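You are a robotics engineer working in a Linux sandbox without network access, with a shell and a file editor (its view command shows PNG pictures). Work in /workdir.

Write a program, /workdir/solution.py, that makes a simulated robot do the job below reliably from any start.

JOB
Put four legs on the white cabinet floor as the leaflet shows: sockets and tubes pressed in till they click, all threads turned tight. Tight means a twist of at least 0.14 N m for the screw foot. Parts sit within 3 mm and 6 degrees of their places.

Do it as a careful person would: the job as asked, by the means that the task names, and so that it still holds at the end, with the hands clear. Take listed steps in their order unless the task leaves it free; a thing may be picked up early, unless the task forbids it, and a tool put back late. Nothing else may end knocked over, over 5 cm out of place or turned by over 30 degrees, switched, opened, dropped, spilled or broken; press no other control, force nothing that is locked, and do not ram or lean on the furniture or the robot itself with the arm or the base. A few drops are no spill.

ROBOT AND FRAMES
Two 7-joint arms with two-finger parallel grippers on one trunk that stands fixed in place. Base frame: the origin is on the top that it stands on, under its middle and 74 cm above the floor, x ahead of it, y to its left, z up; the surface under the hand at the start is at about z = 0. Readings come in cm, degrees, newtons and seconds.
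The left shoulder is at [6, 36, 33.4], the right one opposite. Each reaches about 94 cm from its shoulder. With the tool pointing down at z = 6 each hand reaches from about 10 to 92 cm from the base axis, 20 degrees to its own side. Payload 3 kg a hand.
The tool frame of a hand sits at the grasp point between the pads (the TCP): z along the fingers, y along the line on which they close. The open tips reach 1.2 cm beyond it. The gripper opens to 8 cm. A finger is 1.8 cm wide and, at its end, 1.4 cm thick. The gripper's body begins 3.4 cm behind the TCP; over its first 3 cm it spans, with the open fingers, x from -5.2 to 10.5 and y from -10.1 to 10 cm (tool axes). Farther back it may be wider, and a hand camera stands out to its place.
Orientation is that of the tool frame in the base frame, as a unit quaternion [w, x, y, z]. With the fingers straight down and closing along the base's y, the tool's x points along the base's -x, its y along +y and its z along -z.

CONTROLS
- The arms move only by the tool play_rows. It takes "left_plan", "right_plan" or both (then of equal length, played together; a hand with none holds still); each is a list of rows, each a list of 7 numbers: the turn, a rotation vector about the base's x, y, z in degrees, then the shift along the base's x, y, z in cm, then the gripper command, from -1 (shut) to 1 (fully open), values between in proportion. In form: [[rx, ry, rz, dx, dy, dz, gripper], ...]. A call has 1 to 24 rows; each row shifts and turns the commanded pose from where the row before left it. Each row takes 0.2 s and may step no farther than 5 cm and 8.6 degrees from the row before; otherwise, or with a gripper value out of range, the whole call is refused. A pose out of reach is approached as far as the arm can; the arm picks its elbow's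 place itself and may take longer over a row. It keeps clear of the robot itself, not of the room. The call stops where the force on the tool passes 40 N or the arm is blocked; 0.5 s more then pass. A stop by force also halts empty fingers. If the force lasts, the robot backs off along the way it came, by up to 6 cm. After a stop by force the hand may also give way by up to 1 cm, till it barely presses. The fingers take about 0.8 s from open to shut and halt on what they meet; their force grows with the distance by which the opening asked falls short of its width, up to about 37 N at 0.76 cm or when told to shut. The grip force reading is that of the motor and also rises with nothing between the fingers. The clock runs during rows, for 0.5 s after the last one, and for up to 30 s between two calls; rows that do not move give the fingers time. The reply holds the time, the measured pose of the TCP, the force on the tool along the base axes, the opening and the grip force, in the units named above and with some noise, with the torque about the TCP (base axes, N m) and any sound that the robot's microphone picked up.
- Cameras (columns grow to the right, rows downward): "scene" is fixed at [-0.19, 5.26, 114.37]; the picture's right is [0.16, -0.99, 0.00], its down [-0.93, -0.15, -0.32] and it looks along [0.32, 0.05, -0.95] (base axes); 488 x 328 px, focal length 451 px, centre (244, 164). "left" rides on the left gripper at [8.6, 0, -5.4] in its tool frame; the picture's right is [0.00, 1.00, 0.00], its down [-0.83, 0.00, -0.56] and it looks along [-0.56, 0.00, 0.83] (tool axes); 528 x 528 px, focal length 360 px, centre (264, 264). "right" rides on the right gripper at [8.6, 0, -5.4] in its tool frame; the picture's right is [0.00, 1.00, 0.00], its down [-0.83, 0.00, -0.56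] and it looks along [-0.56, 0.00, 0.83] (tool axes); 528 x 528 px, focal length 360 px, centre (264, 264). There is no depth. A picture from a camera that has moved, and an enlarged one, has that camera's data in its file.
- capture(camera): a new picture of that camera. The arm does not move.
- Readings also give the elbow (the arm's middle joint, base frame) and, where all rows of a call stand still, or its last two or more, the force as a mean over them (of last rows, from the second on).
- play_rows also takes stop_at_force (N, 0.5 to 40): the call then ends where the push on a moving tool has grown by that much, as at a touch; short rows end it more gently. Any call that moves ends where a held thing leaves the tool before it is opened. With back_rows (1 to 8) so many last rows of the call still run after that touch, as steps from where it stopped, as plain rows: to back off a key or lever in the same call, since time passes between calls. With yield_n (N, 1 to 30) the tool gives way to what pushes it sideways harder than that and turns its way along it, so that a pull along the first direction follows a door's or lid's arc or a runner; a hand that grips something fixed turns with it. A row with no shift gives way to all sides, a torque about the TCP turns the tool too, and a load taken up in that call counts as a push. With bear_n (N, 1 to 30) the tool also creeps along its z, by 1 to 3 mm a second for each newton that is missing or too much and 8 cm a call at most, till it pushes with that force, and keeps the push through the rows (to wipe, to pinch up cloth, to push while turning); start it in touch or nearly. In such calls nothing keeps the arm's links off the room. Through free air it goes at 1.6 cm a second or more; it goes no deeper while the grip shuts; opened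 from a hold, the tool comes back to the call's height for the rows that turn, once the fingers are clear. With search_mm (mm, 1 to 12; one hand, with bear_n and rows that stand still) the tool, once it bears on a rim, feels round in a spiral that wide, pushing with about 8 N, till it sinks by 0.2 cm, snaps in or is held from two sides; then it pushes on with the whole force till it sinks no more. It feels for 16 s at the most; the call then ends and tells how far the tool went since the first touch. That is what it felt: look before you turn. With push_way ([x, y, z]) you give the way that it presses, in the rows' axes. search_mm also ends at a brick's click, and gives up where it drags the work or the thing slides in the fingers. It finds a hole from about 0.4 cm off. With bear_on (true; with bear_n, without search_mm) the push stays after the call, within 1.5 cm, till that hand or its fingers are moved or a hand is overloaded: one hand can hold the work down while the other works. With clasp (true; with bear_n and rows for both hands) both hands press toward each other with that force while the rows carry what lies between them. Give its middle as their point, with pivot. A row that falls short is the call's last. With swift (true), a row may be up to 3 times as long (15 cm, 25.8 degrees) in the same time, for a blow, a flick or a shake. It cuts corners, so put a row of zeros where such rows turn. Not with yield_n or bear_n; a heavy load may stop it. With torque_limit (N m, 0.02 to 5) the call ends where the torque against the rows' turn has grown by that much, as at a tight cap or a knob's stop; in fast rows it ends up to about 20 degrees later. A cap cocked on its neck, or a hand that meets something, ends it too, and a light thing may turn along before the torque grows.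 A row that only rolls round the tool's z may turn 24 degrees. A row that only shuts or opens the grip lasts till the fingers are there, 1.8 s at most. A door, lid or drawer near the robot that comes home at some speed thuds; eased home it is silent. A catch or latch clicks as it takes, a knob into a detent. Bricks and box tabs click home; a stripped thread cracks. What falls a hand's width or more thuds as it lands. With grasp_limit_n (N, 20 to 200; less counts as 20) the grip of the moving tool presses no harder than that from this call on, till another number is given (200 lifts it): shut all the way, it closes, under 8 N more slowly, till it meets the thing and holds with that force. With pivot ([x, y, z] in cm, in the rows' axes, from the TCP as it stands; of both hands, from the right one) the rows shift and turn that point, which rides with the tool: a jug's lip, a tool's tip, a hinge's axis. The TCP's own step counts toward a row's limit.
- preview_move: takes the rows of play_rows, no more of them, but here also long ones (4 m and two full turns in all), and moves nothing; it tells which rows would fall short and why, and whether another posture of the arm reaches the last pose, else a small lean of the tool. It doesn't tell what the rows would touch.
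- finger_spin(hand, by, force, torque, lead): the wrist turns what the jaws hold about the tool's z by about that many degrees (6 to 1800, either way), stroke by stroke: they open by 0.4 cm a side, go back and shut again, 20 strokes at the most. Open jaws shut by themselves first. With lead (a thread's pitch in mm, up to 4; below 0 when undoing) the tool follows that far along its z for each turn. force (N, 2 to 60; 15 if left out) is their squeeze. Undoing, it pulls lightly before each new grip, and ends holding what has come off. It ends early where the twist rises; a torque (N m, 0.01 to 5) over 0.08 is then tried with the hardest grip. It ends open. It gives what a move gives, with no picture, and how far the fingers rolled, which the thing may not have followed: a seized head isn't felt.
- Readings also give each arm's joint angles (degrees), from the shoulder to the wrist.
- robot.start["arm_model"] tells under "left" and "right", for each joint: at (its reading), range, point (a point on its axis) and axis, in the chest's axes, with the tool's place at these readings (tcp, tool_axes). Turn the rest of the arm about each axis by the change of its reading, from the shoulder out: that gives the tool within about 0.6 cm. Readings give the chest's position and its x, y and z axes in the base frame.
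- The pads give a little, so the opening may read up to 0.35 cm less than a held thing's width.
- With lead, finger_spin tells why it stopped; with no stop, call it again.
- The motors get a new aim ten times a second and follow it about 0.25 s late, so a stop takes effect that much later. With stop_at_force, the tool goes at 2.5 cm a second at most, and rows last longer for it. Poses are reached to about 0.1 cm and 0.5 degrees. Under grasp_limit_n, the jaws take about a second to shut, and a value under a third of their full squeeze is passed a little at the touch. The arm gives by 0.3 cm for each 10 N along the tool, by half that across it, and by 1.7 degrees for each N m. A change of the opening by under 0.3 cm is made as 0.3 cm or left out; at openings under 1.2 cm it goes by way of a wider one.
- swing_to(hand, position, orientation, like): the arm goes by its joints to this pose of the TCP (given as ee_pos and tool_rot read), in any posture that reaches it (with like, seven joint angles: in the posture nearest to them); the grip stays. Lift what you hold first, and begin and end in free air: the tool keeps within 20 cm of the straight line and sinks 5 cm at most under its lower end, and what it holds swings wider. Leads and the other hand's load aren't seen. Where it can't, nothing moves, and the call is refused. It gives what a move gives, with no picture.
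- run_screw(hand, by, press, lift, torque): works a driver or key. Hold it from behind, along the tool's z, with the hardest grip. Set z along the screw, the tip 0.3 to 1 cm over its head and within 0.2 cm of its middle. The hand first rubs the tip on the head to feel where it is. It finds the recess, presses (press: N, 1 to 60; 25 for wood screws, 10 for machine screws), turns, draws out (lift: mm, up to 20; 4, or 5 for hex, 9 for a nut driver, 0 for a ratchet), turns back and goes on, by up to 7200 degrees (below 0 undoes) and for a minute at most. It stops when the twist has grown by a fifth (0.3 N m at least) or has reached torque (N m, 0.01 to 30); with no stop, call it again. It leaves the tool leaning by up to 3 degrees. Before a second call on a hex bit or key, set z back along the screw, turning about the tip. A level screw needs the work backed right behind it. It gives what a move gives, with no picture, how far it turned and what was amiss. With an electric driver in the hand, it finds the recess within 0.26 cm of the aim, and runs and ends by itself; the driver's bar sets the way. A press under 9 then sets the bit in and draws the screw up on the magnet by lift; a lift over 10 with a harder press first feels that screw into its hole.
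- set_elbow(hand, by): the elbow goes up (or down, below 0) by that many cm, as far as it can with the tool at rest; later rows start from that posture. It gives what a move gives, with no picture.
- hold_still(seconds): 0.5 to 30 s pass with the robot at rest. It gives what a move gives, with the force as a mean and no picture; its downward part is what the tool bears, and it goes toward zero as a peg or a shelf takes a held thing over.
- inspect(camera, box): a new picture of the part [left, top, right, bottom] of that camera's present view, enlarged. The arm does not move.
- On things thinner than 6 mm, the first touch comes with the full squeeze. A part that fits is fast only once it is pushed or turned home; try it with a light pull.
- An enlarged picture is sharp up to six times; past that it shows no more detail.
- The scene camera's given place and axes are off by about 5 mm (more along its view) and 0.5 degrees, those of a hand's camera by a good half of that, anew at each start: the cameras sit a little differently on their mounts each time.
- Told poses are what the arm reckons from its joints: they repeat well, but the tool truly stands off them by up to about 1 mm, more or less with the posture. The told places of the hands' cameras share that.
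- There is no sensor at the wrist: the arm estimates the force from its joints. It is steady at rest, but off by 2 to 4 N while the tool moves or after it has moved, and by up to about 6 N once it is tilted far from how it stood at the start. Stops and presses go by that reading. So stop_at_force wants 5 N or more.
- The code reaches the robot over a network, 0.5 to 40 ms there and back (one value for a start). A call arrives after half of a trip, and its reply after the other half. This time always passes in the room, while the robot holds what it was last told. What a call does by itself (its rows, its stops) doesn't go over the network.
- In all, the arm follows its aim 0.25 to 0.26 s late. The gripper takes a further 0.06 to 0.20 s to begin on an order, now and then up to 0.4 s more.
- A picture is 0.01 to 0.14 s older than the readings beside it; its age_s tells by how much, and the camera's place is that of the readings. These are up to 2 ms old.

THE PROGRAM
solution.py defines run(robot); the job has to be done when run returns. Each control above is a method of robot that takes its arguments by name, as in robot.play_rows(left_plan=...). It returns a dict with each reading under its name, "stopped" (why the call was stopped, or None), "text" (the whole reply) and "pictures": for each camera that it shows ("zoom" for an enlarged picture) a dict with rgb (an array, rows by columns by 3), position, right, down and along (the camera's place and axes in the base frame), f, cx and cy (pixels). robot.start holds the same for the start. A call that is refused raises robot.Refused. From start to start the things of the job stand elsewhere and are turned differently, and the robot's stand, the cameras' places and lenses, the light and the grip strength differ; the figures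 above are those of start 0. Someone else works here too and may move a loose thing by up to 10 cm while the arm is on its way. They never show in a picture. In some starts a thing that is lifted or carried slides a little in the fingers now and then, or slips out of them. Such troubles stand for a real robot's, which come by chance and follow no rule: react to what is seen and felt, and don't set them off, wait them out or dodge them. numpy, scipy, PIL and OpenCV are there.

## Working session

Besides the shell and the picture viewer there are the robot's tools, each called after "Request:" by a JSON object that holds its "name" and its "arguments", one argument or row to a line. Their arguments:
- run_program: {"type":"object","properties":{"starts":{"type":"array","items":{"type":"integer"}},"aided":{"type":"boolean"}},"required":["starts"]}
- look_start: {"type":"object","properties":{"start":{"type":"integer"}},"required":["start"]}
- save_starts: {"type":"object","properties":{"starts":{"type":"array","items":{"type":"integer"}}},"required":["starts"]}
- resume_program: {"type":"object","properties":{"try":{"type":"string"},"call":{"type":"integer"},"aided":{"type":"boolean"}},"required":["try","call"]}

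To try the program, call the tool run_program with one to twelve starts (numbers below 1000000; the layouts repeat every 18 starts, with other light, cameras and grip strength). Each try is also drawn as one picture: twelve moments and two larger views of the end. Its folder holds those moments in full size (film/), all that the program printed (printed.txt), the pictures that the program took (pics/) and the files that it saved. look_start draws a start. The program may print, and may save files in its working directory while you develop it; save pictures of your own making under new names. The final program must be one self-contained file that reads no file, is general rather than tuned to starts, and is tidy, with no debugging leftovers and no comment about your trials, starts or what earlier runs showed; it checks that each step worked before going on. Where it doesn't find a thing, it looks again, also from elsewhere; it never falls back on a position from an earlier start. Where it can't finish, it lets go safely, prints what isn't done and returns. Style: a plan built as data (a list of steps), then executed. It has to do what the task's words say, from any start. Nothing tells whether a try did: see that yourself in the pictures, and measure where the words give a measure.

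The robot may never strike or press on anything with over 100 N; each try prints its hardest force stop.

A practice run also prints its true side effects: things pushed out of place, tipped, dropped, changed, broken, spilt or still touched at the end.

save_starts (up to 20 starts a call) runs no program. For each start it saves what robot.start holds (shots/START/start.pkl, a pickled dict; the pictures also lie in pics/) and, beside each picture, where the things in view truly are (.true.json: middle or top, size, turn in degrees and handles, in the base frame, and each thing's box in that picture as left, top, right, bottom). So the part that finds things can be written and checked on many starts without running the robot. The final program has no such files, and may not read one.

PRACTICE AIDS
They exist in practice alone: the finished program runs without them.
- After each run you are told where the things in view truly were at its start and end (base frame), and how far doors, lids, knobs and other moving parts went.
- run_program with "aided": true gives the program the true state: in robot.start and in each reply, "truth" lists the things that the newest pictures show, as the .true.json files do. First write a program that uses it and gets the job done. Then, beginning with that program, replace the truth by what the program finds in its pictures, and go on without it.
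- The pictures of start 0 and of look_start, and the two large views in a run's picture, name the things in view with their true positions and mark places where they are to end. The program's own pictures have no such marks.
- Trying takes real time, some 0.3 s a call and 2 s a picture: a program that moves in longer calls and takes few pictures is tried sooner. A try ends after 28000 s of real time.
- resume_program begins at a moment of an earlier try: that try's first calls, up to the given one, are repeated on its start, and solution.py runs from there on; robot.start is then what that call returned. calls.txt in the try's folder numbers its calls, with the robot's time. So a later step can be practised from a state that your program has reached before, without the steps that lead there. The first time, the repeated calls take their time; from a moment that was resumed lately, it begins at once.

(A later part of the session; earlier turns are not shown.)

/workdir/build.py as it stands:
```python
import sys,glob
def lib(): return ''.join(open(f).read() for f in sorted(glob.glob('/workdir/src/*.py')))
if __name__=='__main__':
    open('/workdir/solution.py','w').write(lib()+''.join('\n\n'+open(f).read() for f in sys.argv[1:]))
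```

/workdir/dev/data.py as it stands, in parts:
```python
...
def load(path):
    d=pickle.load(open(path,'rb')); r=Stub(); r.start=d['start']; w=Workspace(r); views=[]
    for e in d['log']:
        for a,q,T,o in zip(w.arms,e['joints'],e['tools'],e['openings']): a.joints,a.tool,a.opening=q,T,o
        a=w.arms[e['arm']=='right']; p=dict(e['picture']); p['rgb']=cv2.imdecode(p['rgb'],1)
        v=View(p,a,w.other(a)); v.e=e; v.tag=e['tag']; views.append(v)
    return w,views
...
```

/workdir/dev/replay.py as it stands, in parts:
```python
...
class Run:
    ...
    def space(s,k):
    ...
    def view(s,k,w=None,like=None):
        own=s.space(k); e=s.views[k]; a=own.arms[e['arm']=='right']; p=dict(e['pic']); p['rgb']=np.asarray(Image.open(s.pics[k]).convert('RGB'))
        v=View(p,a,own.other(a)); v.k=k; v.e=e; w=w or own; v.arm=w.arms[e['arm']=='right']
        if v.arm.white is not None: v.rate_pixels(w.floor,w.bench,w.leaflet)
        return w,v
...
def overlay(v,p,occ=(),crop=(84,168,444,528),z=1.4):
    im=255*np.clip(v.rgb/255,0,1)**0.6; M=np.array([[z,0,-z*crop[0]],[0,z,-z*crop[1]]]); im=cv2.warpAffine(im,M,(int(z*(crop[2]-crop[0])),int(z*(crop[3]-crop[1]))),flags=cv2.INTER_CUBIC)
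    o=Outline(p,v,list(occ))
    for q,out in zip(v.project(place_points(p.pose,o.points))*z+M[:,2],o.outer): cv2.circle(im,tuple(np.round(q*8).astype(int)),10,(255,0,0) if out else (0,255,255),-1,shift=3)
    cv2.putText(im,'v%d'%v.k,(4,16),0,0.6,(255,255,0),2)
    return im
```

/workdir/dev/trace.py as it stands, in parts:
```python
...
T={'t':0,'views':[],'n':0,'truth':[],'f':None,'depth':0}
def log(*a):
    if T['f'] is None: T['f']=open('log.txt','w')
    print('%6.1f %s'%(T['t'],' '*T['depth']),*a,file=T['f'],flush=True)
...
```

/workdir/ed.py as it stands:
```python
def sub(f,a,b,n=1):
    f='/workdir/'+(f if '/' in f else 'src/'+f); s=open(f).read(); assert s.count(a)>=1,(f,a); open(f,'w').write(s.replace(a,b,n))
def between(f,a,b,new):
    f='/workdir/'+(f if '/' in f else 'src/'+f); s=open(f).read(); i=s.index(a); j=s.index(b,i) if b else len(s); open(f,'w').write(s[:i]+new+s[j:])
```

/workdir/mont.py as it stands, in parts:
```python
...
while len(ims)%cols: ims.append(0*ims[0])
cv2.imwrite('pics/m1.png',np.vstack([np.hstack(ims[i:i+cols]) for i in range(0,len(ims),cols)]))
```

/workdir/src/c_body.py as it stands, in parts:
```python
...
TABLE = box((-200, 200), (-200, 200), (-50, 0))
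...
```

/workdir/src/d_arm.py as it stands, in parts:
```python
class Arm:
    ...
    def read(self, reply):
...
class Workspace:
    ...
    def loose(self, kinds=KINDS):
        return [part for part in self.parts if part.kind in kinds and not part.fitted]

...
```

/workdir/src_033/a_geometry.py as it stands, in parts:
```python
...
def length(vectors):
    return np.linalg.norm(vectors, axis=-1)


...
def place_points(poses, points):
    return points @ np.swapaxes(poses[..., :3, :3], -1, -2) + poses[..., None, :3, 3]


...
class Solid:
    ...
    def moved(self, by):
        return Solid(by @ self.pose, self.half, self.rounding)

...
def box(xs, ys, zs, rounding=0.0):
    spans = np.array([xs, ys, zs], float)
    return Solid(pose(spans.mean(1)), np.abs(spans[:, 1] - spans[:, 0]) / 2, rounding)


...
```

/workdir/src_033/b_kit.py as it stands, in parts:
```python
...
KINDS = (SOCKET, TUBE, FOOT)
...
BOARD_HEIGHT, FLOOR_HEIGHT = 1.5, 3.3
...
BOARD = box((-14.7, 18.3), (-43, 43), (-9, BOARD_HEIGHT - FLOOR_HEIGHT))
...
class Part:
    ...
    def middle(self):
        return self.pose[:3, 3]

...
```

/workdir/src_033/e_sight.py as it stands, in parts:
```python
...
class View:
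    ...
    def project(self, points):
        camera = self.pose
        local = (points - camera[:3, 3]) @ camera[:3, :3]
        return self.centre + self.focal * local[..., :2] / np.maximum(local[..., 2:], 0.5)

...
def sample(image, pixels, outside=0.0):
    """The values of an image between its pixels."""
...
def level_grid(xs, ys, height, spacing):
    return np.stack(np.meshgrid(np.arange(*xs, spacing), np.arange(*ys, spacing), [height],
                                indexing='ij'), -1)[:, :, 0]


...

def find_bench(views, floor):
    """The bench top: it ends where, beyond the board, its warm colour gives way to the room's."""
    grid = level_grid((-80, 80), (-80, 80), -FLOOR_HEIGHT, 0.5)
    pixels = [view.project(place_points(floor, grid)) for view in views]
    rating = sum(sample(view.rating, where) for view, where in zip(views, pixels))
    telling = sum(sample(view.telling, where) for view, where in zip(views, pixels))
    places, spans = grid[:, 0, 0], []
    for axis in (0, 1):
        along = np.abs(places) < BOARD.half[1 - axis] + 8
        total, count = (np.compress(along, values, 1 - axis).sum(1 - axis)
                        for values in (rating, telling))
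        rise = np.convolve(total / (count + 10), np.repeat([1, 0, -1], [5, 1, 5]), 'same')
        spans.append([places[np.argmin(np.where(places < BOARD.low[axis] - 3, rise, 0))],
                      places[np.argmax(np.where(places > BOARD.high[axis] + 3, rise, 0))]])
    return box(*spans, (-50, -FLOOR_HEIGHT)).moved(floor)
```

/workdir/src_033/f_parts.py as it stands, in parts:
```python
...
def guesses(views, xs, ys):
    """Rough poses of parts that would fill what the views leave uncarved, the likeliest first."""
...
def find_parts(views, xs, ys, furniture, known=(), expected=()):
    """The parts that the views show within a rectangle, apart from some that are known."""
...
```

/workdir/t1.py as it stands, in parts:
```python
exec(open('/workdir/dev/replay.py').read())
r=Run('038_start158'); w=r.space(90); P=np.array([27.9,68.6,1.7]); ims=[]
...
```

```bash
cd /workdir && cat > t_edge.py <<'E'
exec(open('/workdir/dev/replay.py').read())
np.set_printoptions(suppress=True,precision=1,linewidth=200)
def edges(views,floor):
    grid = level_grid((-80, 80), (-80, 80), -FLOOR_HEIGHT, 0.5)
    pixels = [view.project(place_points(floor, grid)) for view in views]
    total = sum(sample(np.dstack([view.rating,np.log(view.colours+0.05)*view.telling[...,None]]).astype(np.float32), where) for view, where in zip(views, pixels))
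    telling = sum(sample(view.telling, where) for view, where in zip(views, pixels))
    places=grid[:,0,0]; out=[]
    for axis in (0,1):
        along = np.abs(places) < BOARD.half[1 - axis] + 8
        t,c=(np.compress(along, values, 1 - axis).sum(1 - axis) for values in (total, telling))
        out.append((t,c))
    return places,out
res={}
for path in sorted(glob.glob('/workdir/runs/03[128]_start*')):
    name=path.split('/')[-1]; r=Run(name); n=next(k for k,v in enumerate(r.views) if v['state']['arms'][0]['white'] is not None); w=r.space(n); w.bench=TABLE
    views=[r.view(k,w)[1] for k in range(1,n)]
    res[name]=edges(views,w.floor)
pickle.dump(res,open('edges.pkl','wb'))
E
OMP_NUM_THREADS=1 timeout 570 python t_edge.py; cat > t_edge2.py <<'E'
import build,pickle; exec(build.lib())
np.set_printoptions(suppress=True,precision=2,linewidth=200)
res=pickle.load(open('edges.pkl','rb'))
for name in ('038_start158','031_start125'):
    places,out=res[name]
    for axis,rng in ((1,(54,64)),(0,(-46,-35)),(0,(40,48)),(1,(-64,-55))):
        t,c=out[axis]; m=(places>=rng[0])&(places<rng[1]); print(name,axis,places[m]); print((t/(c[:,None]+10))[m].T[[0,1,3]]); print(c[m].round())
E
python t_edge2.py
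```

```text
038_start158 1 [54.  54.5 55.  55.5 56.  56.5 57.  57.5 58.  58.5 59.  59.5 60.  60.5 61.  61.5 62.  62.5 63.  63.5]
[[-0.86 -0.77 -0.68 -0.63 -0.59 -0.55 -0.49 -0.44 -0.35 -0.15  0.24  0.6   0.19 -0.17 -0.17 -0.19 -0.24 -0.28 -0.28 -0.32]
 [-1.44 -1.48 -1.49 -1.47 -1.44 -1.41 -1.37 -1.35 -1.33 -1.3  -1.28 -1.21 -0.1   0.24  0.25  0.26  0.21  0.14  0.1   0.07]
 [-1.75 -1.78 -1.77 -1.73 -1.68 -1.64 -1.6  -1.56 -1.52 -1.47 -1.39 -1.23 -0.09  0.25  0.27  0.27  0.22  0.15  0.12  0.08]]
[420. 416. 412. 408. 403. 399. 395. 391. 387. 382. 378. 374. 369. 366. 364. 360. 357. 353. 351. 350.]
038_start158 0 [-46.  -45.5 -45.  -44.5 -44.  -43.5 -43.  -42.5 -42.  -41.5 -41.  -40.5 -40.  -39.5 -39.  -38.5 -38.  -37.5 -37.  -36.5 -36.  -35.5]
[[ 0.48  0.48  0.47  0.49  0.48  0.47  0.47  0.47  0.47  0.68  0.53 -0.03 -0.65 -0.88 -0.94 -0.94 -0.95 -0.95 -0.95 -0.95 -0.95 -0.95]
 [ 0.21  0.22  0.22  0.22  0.19  0.18  0.17  0.16  0.16 -0.19 -0.63 -0.65 -0.65 -0.67 -0.7  -0.7  -0.7  -0.7  -0.69 -0.7  -0.69 -0.69]
 [ 0.29  0.29  0.29  0.29  0.27  0.25  0.23  0.23  0.22 -0.15 -0.7  -0.83 -0.9  -0.96 -1.01 -1.02 -1.03 -1.04 -1.04 -1.05 -1.06 -1.05]]
[199. 202. 204. 205. 207. 208. 209. 207. 208. 212. 213. 215. 218. 219. 225. 228. 231. 233. 234. 237. 240. 242.]
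038_start158 0 [40.  40.5 41.  41.5 42.  42.5 43.  43.5 44.  44.5 45.  45.5 46.  46.5 47.  47.5]
[[-0.95 -0.95 -0.93 -0.91 -0.87 -0.79 -0.67 -0.59  0.08  0.77  0.79  0.82  0.84  0.82  0.73  0.6 ]
 [-1.05 -1.05 -1.05 -1.02 -1.01 -1.01 -1.   -1.   -0.93 -0.48 -0.53 -0.56 -0.59 -0.61 -0.58 -0.54]
 [-1.4  -1.4  -1.39 -1.36 -1.34 -1.32 -1.3  -1.28 -1.05 -0.31 -0.31 -0.33 -0.36 -0.38 -0.37 -0.35]]
[297. 288. 284. 287. 284. 282. 281. 282. 287. 282. 273. 270. 271. 280. 302. 329.]
038_start158 1 [-64.  -63.5 -63.  -62.5 -62.  -61.5 -61.  -60.5 -60.  -59.5 -59.  -58.5 -58.  -57.5 -57.  -56.5 -56.  -55.5]
[[ 0.9   0.94  0.94  0.94  0.94  0.94  0.94  0.95  0.86 -0.74 -0.84 -0.88 -0.92 -0.94 -0.95 -0.96 -0.96 -0.97]
 [-0.08 -0.09 -0.13 -0.14 -0.15 -0.15 -0.15 -0.14 -0.51 -1.02 -1.01 -1.01 -1.01 -1.03 -1.05 -1.07 -1.09 -1.11]
 [ 0.11  0.1   0.08  0.07  0.06  0.06  0.06  0.07 -0.39 -1.37 -1.41 -1.4  -1.41 -1.43 -1.47 -1.5  -1.54 -1.59]]
[345. 348. 351. 352. 354. 354. 355. 356. 358. 359. 360. 359. 360. 361. 360. 360. 358. 358.]
031_start125 1 [54.  54.5 55.  55.5 56.  56.5 57.  57.5 58.  58.5 59.  59.5 60.  60.5 61.  61.5 62.  62.5 63.  63.5]
[[-0.95 -0.94 -0.92 -0.91 -0.89 -0.86 -0.83 -0.74 -0.56 -0.19  0.35  0.62 -0.2  -0.3  -0.31 -0.32 -0.32 -0.32 -0.33 -0.32]
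 [-1.39 -1.39 -1.39 -1.39 -1.39 -1.39 -1.39 -1.39 -1.39 -1.38 -1.35 -1.3   0.07  0.13  0.13  0.13  0.11  0.07  0.07  0.08]
 [-1.73 -1.73 -1.71 -1.71 -1.7  -1.69 -1.69 -1.68 -1.65 -1.6  -1.5  -1.32  0.06  0.13  0.13  0.13  0.11  0.08  0.08  0.09]]
[262. 256. 253. 248. 245. 242. 239. 239. 237. 235. 234. 235. 233. 230. 225. 222. 221. 221. 220. 218.]
031_start125 0 [-46.  -45.5 -45.  -44.5 -44.  -43.5 -43.  -42.5 -42.  -41.5 -41.  -40.5 -40.  -39.5 -39.  -38.5 -38.  -37.5 -37.  -36.5 -36.  -35.5]
[[ 0.25  0.25  0.26  0.26  0.27  0.27  0.28  0.28  0.24  0.94  0.81  0.74  0.66  0.58  0.45  0.27  0.07 -0.13 -0.3  -0.42 -0.55 -0.66]
 [ 0.27  0.27  0.26  0.25  0.24  0.24  0.23  0.22  0.23 -0.55 -1.11 -1.14 -1.16 -1.18 -1.19 -1.2  -1.21 -1.21 -1.21 -1.23 -1.23 -1.24]
 [ 0.33  0.32  0.32  0.31  0.31  0.31  0.3   0.3   0.3  -0.37 -0.93 -1.1  -1.21 -1.28 -1.33 -1.37 -1.4  -1.43 -1.45 -1.48 -1.51 -1.53]]
[185. 188. 190. 188. 187. 188. 188. 186. 185. 185. 186. 189. 192. 193. 196. 203. 207. 214. 219. 216. 219. 219.]
031_start125 0 [40.  40.5 41.  41.5 42.  42.5 43.  43.5 44.  44.5 45.  45.5 46.  46.5 47.  47.5]
[[-0.92 -0.93 -0.92 -0.89 -0.88 -0.85 -0.79 -0.72 -0.52  0.79  0.8   0.81  0.69  0.33  0.23  0.22]
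 [-0.64 -0.63 -0.63 -0.62 -0.62 -0.62 -0.59 -0.56 -0.57 -0.66 -0.72 -0.73 -0.67 -0.5  -0.46 -0.45]
 [-0.92 -0.91 -0.9  -0.88 -0.87 -0.87 -0.83 -0.78 -0.73 -0.52 -0.51 -0.51 -0.47 -0.37 -0.34 -0.33]]
[225. 216. 211. 209. 207. 206. 208. 206. 202. 201. 199. 197. 215. 305. 355. 350.]
031_start125 1 [-64.  -63.5 -63.  -62.5 -62.  -61.5 -61.  -60.5 -60.  -59.5 -59.  -58.5 -58.  -57.5 -57.  -56.5 -56.  -55.5]
[[ 0.92  0.91  0.91  0.91  0.91  0.91  0.92  0.92  0.95 -0.36 -0.76 -0.83 -0.89 -0.93 -0.95 -0.97 -0.97 -0.97]
 [-0.25 -0.26 -0.26 -0.26 -0.27 -0.27 -0.27 -0.27 -0.55 -1.32 -1.28 -1.28 -1.28 -1.28 -1.29 -1.3  -1.31 -1.31]
 [-0.02 -0.02 -0.03 -0.03 -0.03 -0.03 -0.03 -0.03 -0.36 -1.59 -1.66 -1.66 -1.67 -1.68 -1.7  -1.71 -1.73 -1.75]]
[273. 276. 276. 276. 277. 279. 284. 286. 290. 293. 296. 299. 301. 303. 305. 306. 309. 313.]
```

```bash
cd /workdir && cat > t_edge2.py <<'E'
import build,pickle; exec(build.lib())
np.set_printoptions(suppress=True,precision=2,linewidth=200)
res=pickle.load(open('edges.pkl','rb')); true=np.array([-41.75,44.25,-60,60])
def ev(f):
    rows=[];mar=[]
    for name,(places,out) in res.items():
        row=[];mg=[]
        for axis in (0,1):
            t,c=out[axis]; rise=f(t/(c[:,None]+10))
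            for s,m in ((-1,places<BOARD.low[axis]-3),(1,places>BOARD.high[axis]+3)):
                v=np.where(m,s*rise,0); e=places[np.argmax(v)]; row.append(e); mg.append(np.max(np.where(np.abs(places-e)>5,v,0))/v.max())
        rows.append(row); mar.append(mg)
    d=np.array(rows)-true; print(d.min(0),d.max(0),'rival',np.max(mar,0))
K=lambda x,n:np.convolve(x,np.repeat([1,0,-1],[n,1,n]),'same')/n
ev(lambda p:K(p[:,0],5))
for n in (1,2,3,5): ev(lambda p:K(p[:,3],n))
for a in (0.3,0.5,1):
  for n in (2,3,5): print(a,n,end=' '); ev(lambda p:K(p[:,3]+a*p[:,0],n))
E
python t_edge2.py
```

```text
[ 0.25 -1.25  0.   -2.5 ] [ 3.75 -0.25  0.5  -0.5 ] rival [0.42 0.78 0.12 0.57]
[-20.25  -0.25   0.    -0.5 ] [ 7.75 29.25  0.5   0.  ] rival [0.89 0.97 0.37 0.27]
[-20.25  -0.25   0.    -0.5 ] [ 7.75 29.25  0.5   0.  ] rival [0.77 0.99 0.41 0.27]
[-20.25  -0.25   0.    -0.5 ] [ 7.75 28.75  0.5   0.  ] rival [0.87 0.98 0.44 0.27]
[-19.75  -0.25   0.    -0.5 ] [ 7.75 28.75  0.5   0.  ] rival [0.92 0.99 0.46 0.28]
0.3 2 [ 0.25 -0.25  0.   -0.5 ] [ 0.75 28.75  0.5   0.  ] rival [0.53 1.   0.3  0.29]
0.3 3 [ 0.25 -0.75  0.   -0.5 ] [ 0.75 28.75  0.5   0.  ] rival [0.65 1.   0.32 0.29]
0.3 5 [ 0.25 -0.75  0.   -0.5 ] [ 0.75 28.75  0.5   0.  ] rival [0.85 1.   0.33 0.3 ]
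0.5 2 [ 0.25 -0.75  0.   -0.5 ] [ 0.75 28.75  0.5   0.  ] rival [0.36 0.99 0.25 0.32]
0.5 3 [ 0.25 -0.75  0.   -0.5 ] [ 0.75 28.75  0.5   0.  ] rival [0.42 0.98 0.27 0.32]
0.5 5 [ 0.25 -0.75  0.   -0.5 ] [ 1.25 28.75  0.5  -0.5 ] rival [0.55 0.99 0.28 0.34]
1 2 [ 0.25 -0.75  0.   -1.  ] [ 1.25 28.75  0.5   0.  ] rival [0.4  0.92 0.18 0.37]
1 3 [ 0.25 -0.75  0.   -1.  ] [ 1.25 28.75  0.5   0.  ] rival [0.38 0.99 0.19 0.37]
1 5 [ 0.25 -0.75  0.   -1.  ] [ 1.75 25.75  0.5  -0.5 ] rival [0.35 0.95 0.2  0.39]
```

```bash
cd /workdir && cat > e4.py <<'E'
from ed import *
import re
s=open('src/e_sight.py').read(); i=s.index('def find_bench(')
s=s[:i]+'''def find_bench(views, floor):
    """The bench top: it ends where, beyond the board, its warm colour gives way to the room's.

    Shade blurs that change, so each edge is put at the sharpest rise in blue close by.
    """
    grid = level_grid((-80, 80), (-80, 80), -FLOOR_HEIGHT, 0.5)
    places, totals, spans = grid[:, 0, 0], 0, []
    for view in views:
        blue = np.log(view.colours[..., 2] + 0.05).astype(np.float32) * view.telling
        totals = totals + sample(np.dstack([view.rating, blue, view.telling]),
                                 view.project(place_points(floor, grid)))
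    for axis in (0, 1):
        along = np.abs(places) < BOARD.half[1 - axis] + 8
        rating, blue, count = np.compress(along, totals, 1 - axis).sum(1 - axis).T
        broad, sharp = (np.convolve(values / (count + 10), np.repeat([1, 0, -1], [n, 1, n]), 'same')
                        for values, n in ((rating, 5), (rating / 2 + blue, 2)))
        for way, board_end in ((-1, BOARD.low[axis]), (1, BOARD.high[axis])):
            rough = places[np.argmax(way * broad * (way * (places - board_end) > 3))]
            spans.append(places[np.argmax(way * sharp * (np.abs(places - rough) < 5))])
    return box(spans[:2], spans[2:], (-50, -FLOOR_HEIGHT)).moved(floor)
'''
open('src/e_sight.py','w').write(s)
E
python e4.py; cat > t_edge3.py <<'E'
exec(open('/workdir/dev/replay.py').read())
import re
np.set_printoptions(suppress=True,precision=2,linewidth=200)
def rebench(r):
    n=next(k for k,v in enumerate(r.views) if v['state']['arms'][0]['white'] is not None); w=r.space(n); w.bench=TABLE
    return find_bench([r.view(k,w)[1] for k in range(1,n)],w.floor), w.floor
def surveys(r): return [eval(m) for m in re.findall(r'note_parts -> views (\[.*\])',open(r.path+'/log.txt').read())]
if __name__=='__main__':
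  for name in sys.argv[1:]:
    r=Run(name); bench,floor=rebench(r); print(name,bench.low[:2]-floor[:2,3],bench.high[:2]-floor[:2,3])
    for ks in surveys(r):
        w=r.space(min(ks[-1]+1,len(r.views)-1)); w.bench=bench; w.parts=[p for p in w.parts if p.fitted]
        views=[r.view(k,w)[1] for k in ks]
        g=guesses(views,np.array([22.,40]),np.array([62.,73]))
        found=find_parts(views,np.array([22.,40]),np.array([62.,73]),w.furniture,w.parts)
        print(ks[0],{k.name:round(max([float(p.quality) for p in g if p.kind is k],default=0),2) for k in KINDS},[(p.kind.name,p.middle,round(float(p.quality),2)) for p in found if p.middle[1]>62],flush=True)
E
OMP_NUM_THREADS=1 python t_edge3.py 038_start158 038_start159 031_start122 031_start123
```

```text
038_start158 [-41.07 -60.05] [44.07 59.55]
1 {'socket': 0.6, 'tube': 0.58, 'foot': 0.58} [('tube', array([27.86, 68.37,  2.08]), 0.46)]
19 {'socket': 0.6, 'tube': 0.6, 'foot': 0.6} [('socket', array([27.9 , 68.73,  2.51]), 0.41)]
31 {'socket': 0.64, 'tube': 0.61, 'foot': 0.58} [('tube', array([27.87, 68.61,  1.72]), 0.48)]
43 {'socket': 0.6, 'tube': 0.58, 'foot': 0.56} [('tube', array([27.69, 68.71,  1.86]), 0.43)]
90 {'socket': 0.55, 'tube': 0.52, 'foot': 0.54} [('tube', array([28.  , 68.56,  2.16]), 0.44)]
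102 {'socket': 0.54, 'tube': 0.49, 'foot': 0.51} [('socket', array([28.  , 68.73,  2.31]), 0.41)]
114 {'socket': 0.61, 'tube': 0.65, 'foot': 0.6} [('tube', array([27.9 , 68.49,  2.02]), 0.47)]
126 {'socket': 0.6, 'tube': 0.6, 'foot': 0.59} [('socket', array([27.8 , 68.67,  2.5 ]), 0.36)]
138 {'socket': 0.6, 'tube': 0.56, 'foot': 0.56} [('tube', array([27.87, 68.7 ,  1.66]), 0.4)]
150 {'socket': 0.57, 'tube': 0.57, 'foot': 0.57} [('tube', array([27.92, 68.47,  1.86]), 0.43)]
162 {'socket': 0.56, 'tube': 0.53, 'foot': 0.54} [('tube', array([27.96, 68.52,  2.14]), 0.37)]
174 {'socket': 0.61, 'tube': 0.57, 'foot': 0.57} [('tube', array([27.82, 68.54,  2.15]), 0.43)]
186 {'socket': 0.59, 'tube': 0.58, 'foot': 0.59} [('socket', array([27.98, 69.18,  1.52]), 0.38)]
198 {'socket': 0.57, 'tube': 0.56, 'foot': 0.55} [('tube', array([27.75, 68.53,  2.13]), 0.42)]
210 {'socket': 0.62, 'tube': 0.63, 'foot': 0.6} [('tube', array([27.89, 68.42,  2.09]), 0.45)]
222 {'socket': 0.61, 'tube': 0.6, 'foot': 0.6} [('tube', array([28.02, 68.41,  1.97]), 0.51)]
234 {'socket': 0.62, 'tube': 0.59, 'foot': 0.61} [('tube', array([27.88, 68.48,  1.8 ]), 0.43)]
246 {'socket': 0.63, 'tube': 0.59, 'foot': 0.61} [('tube', array([27.9 , 68.42,  1.95]), 0.48)]
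258 {'socket': 0.6, 'tube': 0.6, 'foot': 0.61} [('tube', array([27.84, 68.34,  2.06]), 0.38)]
270 {'socket': 0.59, 'tube': 0.59, 'foot': 0.59} [('tube', array([27.88, 68.5 ,  1.99]), 0.41)]
282 {'socket': 0.66, 'tube': 0.62, 'foot': 0.62} [('tube', array([27.86, 68.44,  2.  ]), 0.44)]
038_start159 [-41.08 -60.06] [44.08 59.56]
1 {'socket': 0.6, 'tube': 0.53, 'foot': 0.63} [('tube', array([34.15, 69.02,  1.69]), 0.48)]
031_start122 [-41.62 -59.59] [44.12 59.59]
1 {'socket': 0.62, 'tube': 0.61, 'foot': 0.56} [('tube', array([28.01, 68.4 ,  1.92]), 0.63)]
42 {'socket': 0.65, 'tube': 0.63, 'foot': 0.6} [('tube', array([28.  , 68.34,  2.01]), 0.62)]
52 {'socket': 0.62, 'tube': 0.6, 'foot': 0.56} [('tube', array([28.01, 68.38,  1.94]), 0.62)]
62 {'socket': 0.65, 'tube': 0.64, 'foot': 0.59} [('tube', array([27.9 , 68.48,  1.81]), 0.62)]
93 {'socket': 0, 'tube': 0, 'foot': 0} []
103 {'socket': 0, 'tube': 0, 'foot': 0} []
128 {'socket': 0, 'tube': 0, 'foot': 0} []
143 {'socket': 0, 'tube': 0, 'foot': 0} []
031_start123 [-41.58 -60.06] [44.09 59.56]
1 {'socket': 0.54, 'tube': 0.44, 'foot': 0.55} [('tube', array([33.86, 69.19,  1.69]), 0.49)]
```

```bash
cd /workdir && cat > t1.py <<'E'
exec(open('t_edge3.py').read().split("if __name__")[0])
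r=Run('038_start158'); bench,floor=rebench(r)
for ks in surveys(r):
    if ks[0] not in (19,102,126,186,90): continue
    w=r.space(ks[-1]+1); w.bench=bench; w.parts=[p for p in w.parts if p.fitted]
    views=[r.view(k,w)[1] for k in ks+[294,295]]
    print([(p.kind.name,p.middle,round(float(p.quality),2)) for p in find_parts(views,np.array([22.,40]),np.array([62.,73]),w.furniture,w.parts)])
E
OMP_NUM_THREADS=1 python t1.py; grep -B9 -A2 "SETBACK" runs/038_start169/log.txt | cut -c1-200; echo;  grep -B12 -A2 "SETBACK" runs/038_start173/log.txt | cut -c1-200
```

```text
[('tube', array([27.94, 68.65,  1.84]), 0.59)]
[('tube', array([27.95, 68.66,  1.87]), 0.61)]
[('tube', array([27.93, 68.66,  1.85]), 0.62)]
[('tube', array([27.92, 68.66,  1.84]), 0.62)]
[('tube', array([27.93, 68.65,  1.83]), 0.59)]
 586.5    . play_r [30] [ 26.41 -19.34  10.78] F [1.  0.1 0.2] o3.32 ['heard: snap', 'stopped in row 11 (left hand): felt']
 586.5    let go tube [ 26.19 -19.46   8.45] t0 q0.67 tool [ 26.41 -19.34  10.78]
 590.7   put_in -> (True, 'tube [ 26.19 -19.45   8.3 ] t0 q0.67') (2.8s cpu)
 590.7  fit_part ======== foot [  7.5 -11.5   0. ] call 371
 590.7    next_grasp -> left foot [45.5  13.56  3.77] t5 q0.54 fit c0.8 w5.1 z1.5 s0.0 p-15 slant10 o7.3 (3.8s cpu)
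 600.7    recognise -> (np.True_, [65, 66], 'foot [45.37 13.49  3.72] t1 q0.53', 'err [ 0.07  0.09 -0.08] tilt 1.0/0', 'last 0.59') (0.3s cpu)
 605.2    recognise -> (np.True_, [65, 66, 67], 'foot [45.36 13.5   3.68] t2 q0.59', 'err [ 0.06  0.1  -0.12] tilt 1.7/0', 'last 0.64') (0.5s cpu)
 605.2   pick_up left foot [45.36 13.5   3.68] t2 q0.59 fit c0.9 w5.1 z1.5 s0.0 p0 slant2 o7.3
 612.0    shut o1.55
 616.6    SETBACK in pick_up : the fingers did not close on the foot as planned view 67 call 387
 616.6  survey 
 653.1   note_parts -> views [68, 69, 70, 71, 72, 73, 74, 75, 76, 77, 78, 79]

 413.3   pick_up right tube [26.75 45.39  3.16] t90 q0.55 fit c7.0 w3.4 z1.0 s-0.0 p60 slant30 o5.6
 420.4    shut o3.31
 423.8   pick_up -> o3.31 (0.0s cpu)
 429.3     look_at_load -> v54 moved 0.04 hold [-0.88  0.    0.76] axis [ 0.87  0.   -0.5 ] q0.91 err [ 0.04 -0.05 -0.09] tilt 0.2/1 (0.1s cpu)
 432.1    look_at_load -> v55 moved 0.04 hold [-0.86  0.    0.79] axis [ 0.87  0.   -0.5 ] q0.61 err [-0.06 -0.03 -0.11] tilt 0.1/1 (0.3s cpu)
 436.2    . play_r [6] [26.29 13.21 11.3 ] F [ 2.   1.6 -0.2] o3.31 ['stopped in row 6 (right hand): felt']
 443.5    . play_r [10, 4] [26.34 13.36  9.5 ] F [1.3 1.7 1.2] o3.31 ['the right went: [0.03, 0.16, 0.02]', 'stopped in row 3 (right hand): it sank and bears again, or is held fro']
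 446.6    . play_r [30] [26.33 13.26  9.36] F [0.4 0.9 1.7] o3.29 ['heard: snap', 'stopped in row 10 (right hand): felt']
 446.6    let go tube [26.21 13.48  8.22] t0 q0.55 tool [26.33 13.26  9.36]
 451.0   put_in -> (True, 'tube [26.18 13.48  8.3 ] t0 q0.55') (0.6s cpu)
 451.0  fit_part ======== tube [ -7.5 -11.5   0. ] call 282
 451.0    next_grasp -> left tube [ 19.61 -20.23   3.35] t89 q0.70 ASIDE c5.5 w3.4 z1.0 s0.0 p-90 slant1 o5.6 (1.9s cpu)
 466.4     SETBACK in recognise : a tube no longer lies where it was seen view 57 call 292
 466.4  survey 
 506.6   note_parts -> views [58, 59, 60, 61, 62, 63, 64, 65, 66, 67, 68, 69]
            foot [ 49.93 -26.78   3.85] t4 q0.73
            foot [ 42.03 -31.03   3.72] t6 q0.72
            foot [47.32 54.53  2.57] t178 q0.69
            tube [ 1.84 -7.74  2.38] t96 q0.58
            foot [47.82 33.34  3.57] t15 q0.55 (5.3s cpu)
 506.6  fit_part ======== tube [ -7.5 -11.5   0. ] call 329
 506.6    next_grasp -> left tube [ 1.84 -7.74  2.38] t96 q0.58 SHOVE c13.0 by [-1.81 -6.76  0.  ] from [3.86 4.75 0.55] (5.3s cpu)
 523.9    SETBACK in reach_for : no free way was found for the left arm view 70 call 334
 523.9  survey 
 592.3   note_parts -> views [71, 72, 73, 74, 75, 76, 77, 78, 79, 80, 81, 82]
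```

```bash
cd /workdir && for n in 154 160 161; do grep -B5 -A16 "SETBACK" runs/038_start$n/log.txt | grep -v "^            \(socket\|foot\|tube\).*q0.[6-9]" | cut -c1-190; echo; done; OMP_NUM_THREADS=1 python t_moves.py 038; grep -H "REFUSED\|OFF POST\|EASE" runs/038*/log.txt | cut -c1-150
```

```text
 363.2    recognise -> (np.True_, [45, 46], 'tube [ 48.4  -40.24   3.19] t90 q0.78', 'err [-0.1   0.06 -0.01] tilt 90.4/90', 'last 0.73') (0.4s cpu)
 369.4    recognise -> (np.True_, [45, 46, 47], 'tube [ 48.43 -40.3    3.17] t90 q0.71', 'err [-0.07  0.   -0.03] tilt 90.1/90', 'last 0.74') (0.6s cpu)
 369.4   pick_up right tube [ 48.43 -40.3    3.17] t90 q0.71 fit c3.5 w3.4 z3.1 s-0.0 p-45 slant47 o5.6
 375.7    shut o3.38
 377.2    . play_r [20] [ 51.69 -40.85   6.44] F [-1.7 -0.9 -2.1] o0.00 ['stopped in row 2 (right hand): the held thing left the tool']
 377.2    SETBACK in pick_up : the tube slipped out of the fingers view 47 call 254
 377.2  survey 
 417.1   note_parts -> views [48, 49, 50, 51, 52, 53, 54, 55, 56, 57, 58, 59]
            foot [ 46.2  -19.26   3.74] t4 q0.56
            foot [46.84 41.34  3.53] t15 q0.56 (5.9s cpu)
 417.1  fit_part ======== tube [  7.5 -11.5   0. ] call 292
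 417.1    next_grasp -> right tube [37.96 26.49  5.4 ] t1 q0.81 fit c1.2 w3.4 z2.0 s0.0 p0 slant1 o5.6 (2.3s cpu)
 436.6    recognise -> (np.True_, [60, 61], 'tube [38.   26.51  5.47] t1 q0.64', 'err [ 0.    0.01 -0.13] tilt 0.7/0', 'last 0.75') (0.1s cpu)
 441.8    recognise -> (np.True_, [60, 61, 62], 'tube [37.99 26.49  5.47] t1 q0.68', 'err [-0.01 -0.01 -0.13] tilt 0.5/0', 'last 0.73') (0.3s cpu)
 441.8   pick_up right tube [37.99 26.49  5.47] t1 q0.68 fit c1.1 w3.4 z2.0 s0.0 p0 slant1 o5.6
 450.8    shut o3.46
 453.8    . play_r [20] [37.99 26.53 14.37] F [-0.4 -1.3 -0.6] o0.00 ['stopped in row 4 (right hand): the held thing left the tool']
 453.8    SETBACK in pick_up : the tube slipped out of the fingers view 62 call 312
 453.8  survey 
 490.1   note_parts -> views [63, 64, 65, 66, 67, 68, 69, 70, 71, 72, 73, 74]
            foot [46.69 41.46  3.47] t18 q0.50
            foot [ 46.25 -19.32   3.84] t3 q0.49 (7.5s cpu)
 490.1  fit_part ======== tube [  7.5 -11.5   0. ] call 349
 490.1    next_grasp -> right tube [37.96 26.48  5.38] t0 q0.82 fit c1.2 w3.4 z2.0 s0.0 p0 slant0 o5.6 (2.8s cpu)
 512.2    recognise -> (np.True_, [75, 76], 'tube [38.02 26.51  5.47] t1 q0.60', 'err [ 0.02  0.01 -0.13] tilt 1.1/0', 'last 0.73') (0.2s cpu)
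 517.8    recognise -> (np.True_, [75, 76, 77], 'tube [38.01 26.51  5.45] t0 q0.62', 'err [ 0.01  0.01 -0.15] tilt 0.5/0', 'last 0.67') (0.3s cpu)
 517.8   pick_up right tube [38.01 26.51  5.45] t0 q0.62 fit c1.2 w3.4 z2.0 s0.0 p0 slant0 o5.6
 524.1    shut o3.34

 812.6    recognise -> (np.True_, [76, 77, 78], 'foot [ 48.13 -29.76   3.77] t0 q0.71', 'err [ 0.03 -0.06 -0.03] tilt 0.4/0', 'last 0.67') (0.4s cpu)
 812.6   pick_up right foot [ 48.13 -29.76   3.77] t0 q0.71 fit c1.2 w5.1 z1.5 s0.0 p15 slant15 o7.3
 819.4    shut o5.11
 821.2    . play_r [20] [ 48.15 -29.84   9.16] F [-0.3 -0.3 -1. ] o2.56 ['stopped in row 3 (right hand): the held thing left the tool']
 821.2   pick_up -> o2.56 (0.0s cpu)
 821.2     SETBACK in carry : the foot slipped out of the fingers view 78 call 460
 821.2  survey 
 863.6   note_parts -> views [79, 80, 81, 82, 83, 84, 85, 86, 87, 88, 89, 90]
 863.6  fit_part ======== foot [ 7.5 11.5  0. ] call 498
 863.6    next_grasp -> right foot [ 48.01 -29.87   3.73] t5 q0.76 fit c1.0 w5.1 z1.5 s0.0 p0 slant5 o7.3 (1.9s cpu)
 876.8    recognise -> (np.True_, [91, 92], 'foot [ 48.16 -29.72   3.76] t1 q0.73', 'err [ 0.06 -0.02 -0.04] tilt 1.0/0', 'last 0.80') (0.2s cpu)
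 882.4    recognise -> (np.True_, [91, 92, 93], 'foot [ 48.18 -29.74   3.78] t1 q0.72', 'err [ 0.08 -0.04 -0.02] tilt 1.5/0', 'last 0.66') (0.3s cpu)
 882.4   pick_up right foot [ 48.18 -29.74   3.78] t1 q0.72 fit c1.2 w5.1 z1.5 s0.0 p15 slant14 o7.3
 888.8    shut o5.09
 892.1   pick_up -> o5.09 (0.0s cpu)
 896.8     look_at_load -> v94 moved 0.11 hold [-0.46  0.    1.78] axis [ 0.25 -0.   -0.97] q0.76 err [ 0.12 -0.07  0.02] tilt 0.7/1 (0.3s cpu)
 899.7    look_at_load -> v95 moved 0.07 hold [-0.39  0.    1.77] axis [ 0.25 -0.   -0.97] q0.68 err [-0.    0.05  0.02] tilt 0.1/1 (0.4s cpu)
 904.9    . play_r [6] [41.27 23.45 14.77] F [-0.1 -1.7 -0.2] o5.08 ['stopped in row 11 (right hand): felt']
 906.6    . play_r [9] [41.28 23.45 14.77] F [-2.9 -5.   3.3] o5.08 ['stopped in row 3 (right hand): felt']

 399.2    . play_r [30] [40.96 23.54 10.54] F [-1.  -2.  -0.2] o3.33 ['heard: snap', 'stopped in row 15 (right hand): felt']
 399.2    let go tube [41.1  23.5   8.29] t0 q0.91 tool [40.96 23.54 10.54]
 403.4   put_in -> (True, 'tube [41.22 23.46  8.3 ] t0 q0.91') (0.8s cpu)
 403.4  fit_part ======== tube [-7.5 11.5  0. ] call 249
 403.4    next_grasp -> left tube [46.62 52.23  3.28] t90 q0.86 fit c4.0 w3.4 z3.1 s0.0 p60 slant30 o5.6 (0.5s cpu)
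 413.7     SETBACK in recognise : a tube no longer lies where it was seen view 50 call 257
 413.7  survey 
 450.1   note_parts -> views [51, 52, 53, 54, 55, 56, 57, 58, 59, 60, 61, 62]
 450.1  fit_part ======== tube [-7.5 11.5  0. ] call 294
 450.1    next_grasp -> left tube [47.7  54.39  3.3 ] t92 q0.85 fit c3.5 w3.4 z1.0 s0.0 p75 slant22 o5.6 (0.5s cpu)
 464.8    recognise -> (np.True_, [63, 64], 'tube [47.72 54.38  3.27] t92 q0.82', 'err [0.02 0.08 0.07] tilt 91.6/91', 'last 0.87') (0.3s cpu)
 472.7    recognise -> (np.True_, [63, 64, 65], 'tube [47.71 54.34  3.23] t91 q0.86', 'err [0.01 0.04 0.03] tilt 91.0/91', 'last 0.94') (0.6s cpu)
 472.7   pick_up left tube [47.71 54.34  3.23] t91 q0.86 fit c3.8 w3.4 z1.0 s0.0 p75 slant22 o5.6
 479.4    shut o3.33
 482.7   pick_up -> o3.33 (0.0s cpu)
 488.0     look_at_load -> v66 moved 0.07 hold [-0.98  0.    0.59] axis [ 0.96 -0.   -0.27] q0.93 err [-0.02 -0.02 -0.02] tilt 0.3/1 (0.1s cpu)

038_start154 48 383.4 view_from tube [ 48.9 -39.6   3.2] 91 nearest earlier 0.8 [48.5, -40.3, 3.2]
038_start154 100 745.6 cabinet floor [33.7  2.   2.4] [33.7  1.7  3. ]
038_start154 103 764.4 look_at_load tube [41.2 -9.8 13.4] 11 nearest earlier 0.9 [41.2, -9.5, 14.2]
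038_start154 103 764.4 cabinet floor [33.7  1.7  3. ] [33.6  0.6  5.8]
038_start154 104 767.4 cabinet floor [33.6  0.6  5.8] [33.7  1.3  3. ]
038_start154 105 801.2 cabinet floor [33.7  1.3  3. ] [33.7  1.6  3. ]
038_start154 110 845.5 cabinet floor [33.7  1.6  3. ] [33.7  2.   2.4]
038_start158 301 1360.7 reach_for tube [73.9 49.6  1.7] 90 nearest earlier 9.8 [66.9, 56.5, 1.7]
038_start159 22 120.4 look_at_load tube [43.9 43.1  3.2] 90 nearest earlier 0.9 [43.8, 42.2, 3.2]
038_start161 22 118.1 look_at_load tube [47.6 54.3  3.2] 91 nearest earlier 2.3 [46.6, 52.2, 3.2]
038_start162 22 122.8 look_at_load tube [39.7 40.4  3.2] 90 nearest earlier 0.8 [39.7, 41.2, 3.2]
038_start164 67 608.1 view_from tube [20.8 51.4  1.7] 90 nearest earlier 4.6 [16.7, 49.4, 1.7]
038_start169 68 619.7 view_from foot [48.3 12.5  3.4] 64 nearest earlier 3.2 [45.3, 13.4, 3.8]
038_start173 26 149.2 look_closely tube [ 1.5 -7.6  1.7] 90 nearest earlier 22.1 [19.6, -20.2, 3.2]
runs/038_start154/log.txt: 635.7     REFUSED [ 57.  36. -79. 153.  39.  80. -23.] [ 56.   4. -46. 150.  11.  86. -90.]
runs/038_start156/log.txt: 558.2     REFUSED [ -56.   11.   21.  154. -124.  -20.   93.] [ 15. -30.  11. 169. -46.  41.  21.]
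runs/038_start156/log.txt: 558.2     REFUSED [ -56.   11.   21.  154. -124.  -20.   93.] [ -3. -20.  14. 165. -66.  26.  39.]
runs/038_start156/log.txt: 558.2     REFUSED [ -56.   11.   21.  154. -124.  -20.   93.] [-18. -11.  16. 162. -82.  13.  54.]
runs/038_start163/log.txt: 532.0     REFUSED [-65.  51.  81. 149. -73.  53. -90.] [-44.  51.  70. 152.  65.  47.  21.]
runs/038_start164/log.txt: 670.0     REFUSED [ -8. -24. -13. 164. -30.  82. -19.] [-73.  24.  94. 162. -14.  70. -43.]
runs/038_start169/log.txt: 292.0     REFUSED [ 92.  50. -97. 159.  33.  88. -41.] [119.   8. -63. 157. -21.  59. -19.]
runs/038_start173/log.txt: 689.3     REFUSED [ 15. -55. -29. 164. -60.  57. -21.] [-65.  17.  97. 161.  -7.  67. -34.]
runs/038_start173/log.txt: 689.3     REFUSED [-44.  -3.  63. 162. -21.  64. -30.] [-92.  41. 138. 160.  11.  70. -38.]
runs/038_start173/log.txt: 689.3     REFUSED [-44.  -3.  63. 162. -21.  64. -30.] [-80.  30. 119. 160.   3.  68. -36.]
runs/038_start173/log.txt: 689.3     REFUSED [-44.  -3.  63. 162. -21.  64. -30.] [-70.  21. 104. 161.  -4.  67. -34.]
```

```bash
cd /workdir && awk '$1>690 && $1<900' runs/038_start154/log.txt | grep -v "^            " | cut -c1-210
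```

```text
 691.6     look_at_load -> v93 moved 0.09 hold [3.22 0.   0.37] axis [ 1. -0.  0.] q0.85 err [0.06 0.02 0.04] tilt 90.3/91 (0.4s cpu)
 697.5    . play_r [5] [57.27 45.41  2.1 ] F [-0.6  0.7  0.3] o2.81 ['stopped in row 9 (left hand): felt']
 697.5    let go tube [60.05 47.04  1.75] t90 q0.71 tool [57.27 45.41  2.1 ]
 701.7   lay_aside ->  (0.8s cpu)
 701.7    next_grasp -> left tube [59.95 47.04  1.75] t90 q0.71 fit c4.1 w3.4 z2.0 s-0.0 p60 slant30 o5.6 (0.5s cpu)
 707.6    recognise -> (np.False_, [94, 95], 'tube [59.6  47.65  1.67] t90 q0.73', 'err [-0.   -0.05 -0.03] tilt 90.1/90', 'last 0.65') (0.2s cpu)
 712.6    recognise -> (np.True_, [94, 95, 96], 'tube [59.59 47.66  1.67] t90 q0.80', 'err [-0.01 -0.04 -0.03] tilt 89.7/90', 'last 0.90') (0.4s cpu)
 712.6   pick_up left tube [59.59 47.66  1.67] t90 q0.80 fit c4.4 w3.4 z2.0 s-0.0 p60 slant30 o5.6
 719.1    shut o3.27
 722.5   pick_up -> o3.27 (0.0s cpu)
 729.7     look_at_load -> v97 moved 0.17 hold [-1.8   0.    1.42] axis [ 0.86 -0.   -0.51] q0.94 err [ 0.06 -0.11 -0.04] tilt 0.6/2 (0.1s cpu)
 732.4    look_at_load -> v98 moved 0.10 hold [-1.84  0.    1.37] axis [ 0.87  0.   -0.5 ] q0.80 err [ 0.02 -0.22 -0.06] tilt 0.5/2 (0.3s cpu)
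 735.0    . play_r [6] [26.22 -9.76 12.68] F [-2.1  0.2  3.7] o3.27 ['stopped in row 5 (left hand): felt']
 739.5    . play_r [10, 4] [ 26.29 -10.02  12.16] F [-1.  -0.5  3.7] o3.27 ['the left went: [0.07, -0.24, -0.5]', 'stopped in row 3 (left hand): it sank and bears again, or is held from']
 741.2    look_at_load -> v99 moved 0.03 hold [-1.83  0.    1.38] axis [ 0.87 -0.   -0.5 ] q0.79 err [ 0.02 -0.15 -0.01] tilt 0.5/2 (0.3s cpu)
 745.6     look_at_load -> v100 moved 0.12 hold [-1.8   0.    1.44] axis [ 0.86 -0.   -0.51] q0.96 err [-0.03 -0.17 -0.1 ] tilt 0.8/2 (0.1s cpu)
 748.4    look_at_load -> v101 moved 0.09 hold [-1.83  0.    1.39] axis [ 0.87 -0.   -0.5 ] q0.80 err [-0.   -0.12 -0.09] tilt 0.4/2 (0.3s cpu)
 752.2    . play_r [6] [26.36 -9.99 13.61] F [-0.7 -1.   2.9] o3.31 ['stopped in row 2 (left hand): felt']
 758.3    . play_r [10, 4] [ 26.33 -10.24  11.75] F [-1.6  2.3  2.9] o3.27 ['the left went: [-0.03, -0.23, -1.83]', 'stopped in row 3 (left hand): it sank and bears again, or is held from']
 760.0    look_at_load -> v102 moved 0.04 hold [-1.84  0.    1.36] axis [ 0.87 -0.   -0.5 ] q0.76 err [ 0.04 -0.27 -0.11] tilt 0.6/3 (0.3s cpu)
 764.4     look_at_load -> SLID v103 moved 0.40 hold [-1.9   0.    1.55] axis [ 0.89  0.01 -0.46] q0.81 err [-0.07  0.18 -0.26] tilt 3.1/6 (0.3s cpu)
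 767.4    look_at_load -> v104 moved 0.12 hold [-1.92  0.    1.49] axis [ 0.9   0.   -0.44] q0.88 err [-0.02  0.16 -0.18] tilt 1.2/3 (0.3s cpu)
 771.9    . play_r [6] [26.23 -9.93 11.94] F [ 0.5 -5.   2.3] o3.27 ['stopped in row 8 (left hand): felt']
 782.1    . play_r [10, 4] [ 26.24 -10.05  11.65] F [0.  0.3 4.3] o3.27 ['the left went: [0.03, -0.13, -0.22]', 'stopped in row 3 (left hand): it sank and bears again, or is held from']
 785.5    . play_r [30] [26.25 -9.93 11.54] F [-0.1 -1.8  2.3] o3.27 ['heard: snap', 'stopped in row 11 (left hand): felt']
 785.5    let go tube [26.13 -9.44  9.16] t0 q0.80 tool [26.25 -9.93 11.54]
 789.7   put_in -> (True, 'tube [26.15 -9.47  8.3 ] t0 q0.80') (3.1s cpu)
 789.7  fit_part ======== foot [  7.5 -11.5   0. ] call 535
 789.7    next_grasp -> right foot [ 46.41 -19.23   3.71] t2 q0.69 fit c1.0 w5.1 z1.5 s0.0 p0 slant2 o7.3 (3.5s cpu)
 805.9    recognise -> (np.True_, [105, 106], 'foot [ 46.34 -19.25   3.66] t3 q0.51', 'err [-0.06 -0.05 -0.14] tilt 2.9/0', 'last 0.61') (0.3s cpu)
 811.9    recognise -> (np.True_, [105, 106, 107], 'foot [ 46.35 -19.19   3.72] t2 q0.56', 'err [-0.05  0.01 -0.08] tilt 2.2/0', 'last 0.65') (0.5s cpu)
 811.9   pick_up right foot [ 46.35 -19.19   3.72] t2 q0.56 fit c0.9 w5.1 z1.5 s0.0 p0 slant2 o7.3
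 818.8    shut o5.09
 822.1   pick_up -> o5.09 (0.0s cpu)
 825.1     look_at_load -> v108 moved 0.08 hold [0.   0.   1.76] axis [ 0.01  0.   -1.  ] q0.90 err [-0.05  0.04 -0.08] tilt 0.7/2 (0.3s cpu)
 828.0    look_at_load -> v109 moved 0.02 hold [0.01 0.   1.77] axis [ 0.01 -0.   -1.  ] q0.91 err [-0.09  0.01 -0.04] tilt 0.2/2 (0.1s cpu)
 831.7    . play_r [6] [41.14 -9.48 16.39] F [ 0.2 -1.4  0.5] o5.09 ['stopped in row 5 (right hand): felt']
 842.4    . play_r [10, 4] [41.18 -9.48 14.65] F [ 0.1 -0.2  1.3] o5.09 ['the right went: [-0.03, -0.05, -1.03]', 'stopped in row 3 (right hand): it sank and bears again, or is held fro']
 844.5    . play_r [9] [41.19 -9.47 14.65] F [0.  0.8 0.5] o5.09 ['stopped in row 3 (right hand): felt']
 845.5    look_at_load -> v110 moved 0.12 hold [-0.1   0.    1.77] axis [ 0.01 -0.   -1.  ] q0.91 err [-0.06  0.09 -0.02] tilt 0.5/0 (0.1s cpu)
 845.5    let go foot [41.14 -9.41 12.88] t1 q0.56 tool [41.18 -9.47 14.65]
 850.4   put_in -> (False, 'foot [41.15 -9.48 12.92] t0 q0.56') (0.7s cpu)
 850.4   screw_tight 
 853.2    check_in_place -> ([111], 'foot [41.21 -9.48 12.92] t1 q0.88', array([0.06, 1.2 , 1.3 ]), 'err [0.01 0.02 0.02] tilt 1.3/0') (0.0s cpu)
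 890.8    spin right [ 26.   2.  11. 148.  -1.  30.  83.] 14.42 ['fingers rolled: 540.0']
 898.6    check_in_place -> ([112], 'foot [41.17 -9.46 12.32] t1 q0.81', array([0.03, 0.6 , 1.41]), 'err [-0.03  0.04 -0.18] tilt 1.4/0') (0.0s cpu)
```

```bash
cd /workdir && cat > t1.py <<'E'
exec(open('/workdir/dev/replay.py').read())
r=Run('038_start154'); ims=[]
for k in range(97,106):
    print(k,r.views[k]['by'],r.views[k]['t'],[(t['name'][4:],t['centre'],t['tilt']) for t in r.views[k]['truth'] if 'floor' in t['name'] or (abs(t['centre'][0]-41.2)<3 and abs(t['centre'][1]+9.5)<3)])
    im=np.asarray(Image.open(r.pics[k]).convert('RGB')).copy(); cv2.putText(im,'v%d'%k,(4,20),0,0.7,(255,255,0),2); ims.append(im)
r=Run('038_start169')
for k in (65,66,67):
    w,v=r.view(k); p=min(w.loose(),key=lambda p:length(p.middle-[45.4,13.5,3.7])); ims.append(cv2.resize(overlay(v,p),(528,528)).astype(np.uint8))
cv2.imwrite('pics/m1.png',cv2.resize(np.vstack([np.hstack(ims[i:i+4]) for i in range(0,12,4)])[...,::-1],None,fx=0.8,fy=0.8,interpolation=cv2.INTER_AREA))
E
python t1.py
```

```text
97 look_at_load 729.7 [('socket', [41.2, -9.5, 4.3], 0), ('tube', [41.2, -9.5, 8.3], 0), ('net floor', [33.7, 2.0, 2.4], 0)]
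98 look_at_load 732.4 [('socket', [41.2, -9.5, 4.3], 0), ('tube', [41.2, -9.5, 8.3], 0), ('net floor', [33.7, 2.0, 2.4], 0)]
99 look_at_load 741.2 [('socket', [41.2, -9.5, 4.3], 0), ('tube', [41.2, -9.5, 8.3], 0), ('net floor', [33.7, 2.0, 2.4], 0)]
100 look_at_load 745.6 [('socket', [41.2, -9.7, 5.4], 2), ('tube', [41.2, -9.6, 9.3], 2), ('net floor', [33.7, 1.7, 3.0], 2)]
101 look_at_load 748.4 [('socket', [41.2, -9.7, 5.4], 2), ('tube', [41.2, -9.6, 9.3], 2), ('net floor', [33.7, 1.7, 3.0], 2)]
102 look_at_load 760.0 [('socket', [41.2, -9.8, 5.4], 2), ('tube', [41.2, -9.6, 9.3], 2), ('net floor', [33.7, 1.6, 3.0], 2)]
103 look_at_load 764.4 [('socket', [41.0, -10.5, 9.5], 11), ('tube', [41.2, -9.8, 13.4], 11), ('net floor', [33.6, 0.6, 5.8], 11)]
104 look_at_load 767.4 [('socket', [41.2, -10.1, 5.4], 2), ('tube', [41.2, -10.0, 9.4], 2), ('net floor', [33.7, 1.3, 3.0], 2)]
105 look_closely 801.2 [('socket', [41.2, -9.8, 5.4], 2), ('tube', [41.2, -9.6, 9.3], 2), ('net floor', [33.7, 1.6, 3.0], 2)]
```

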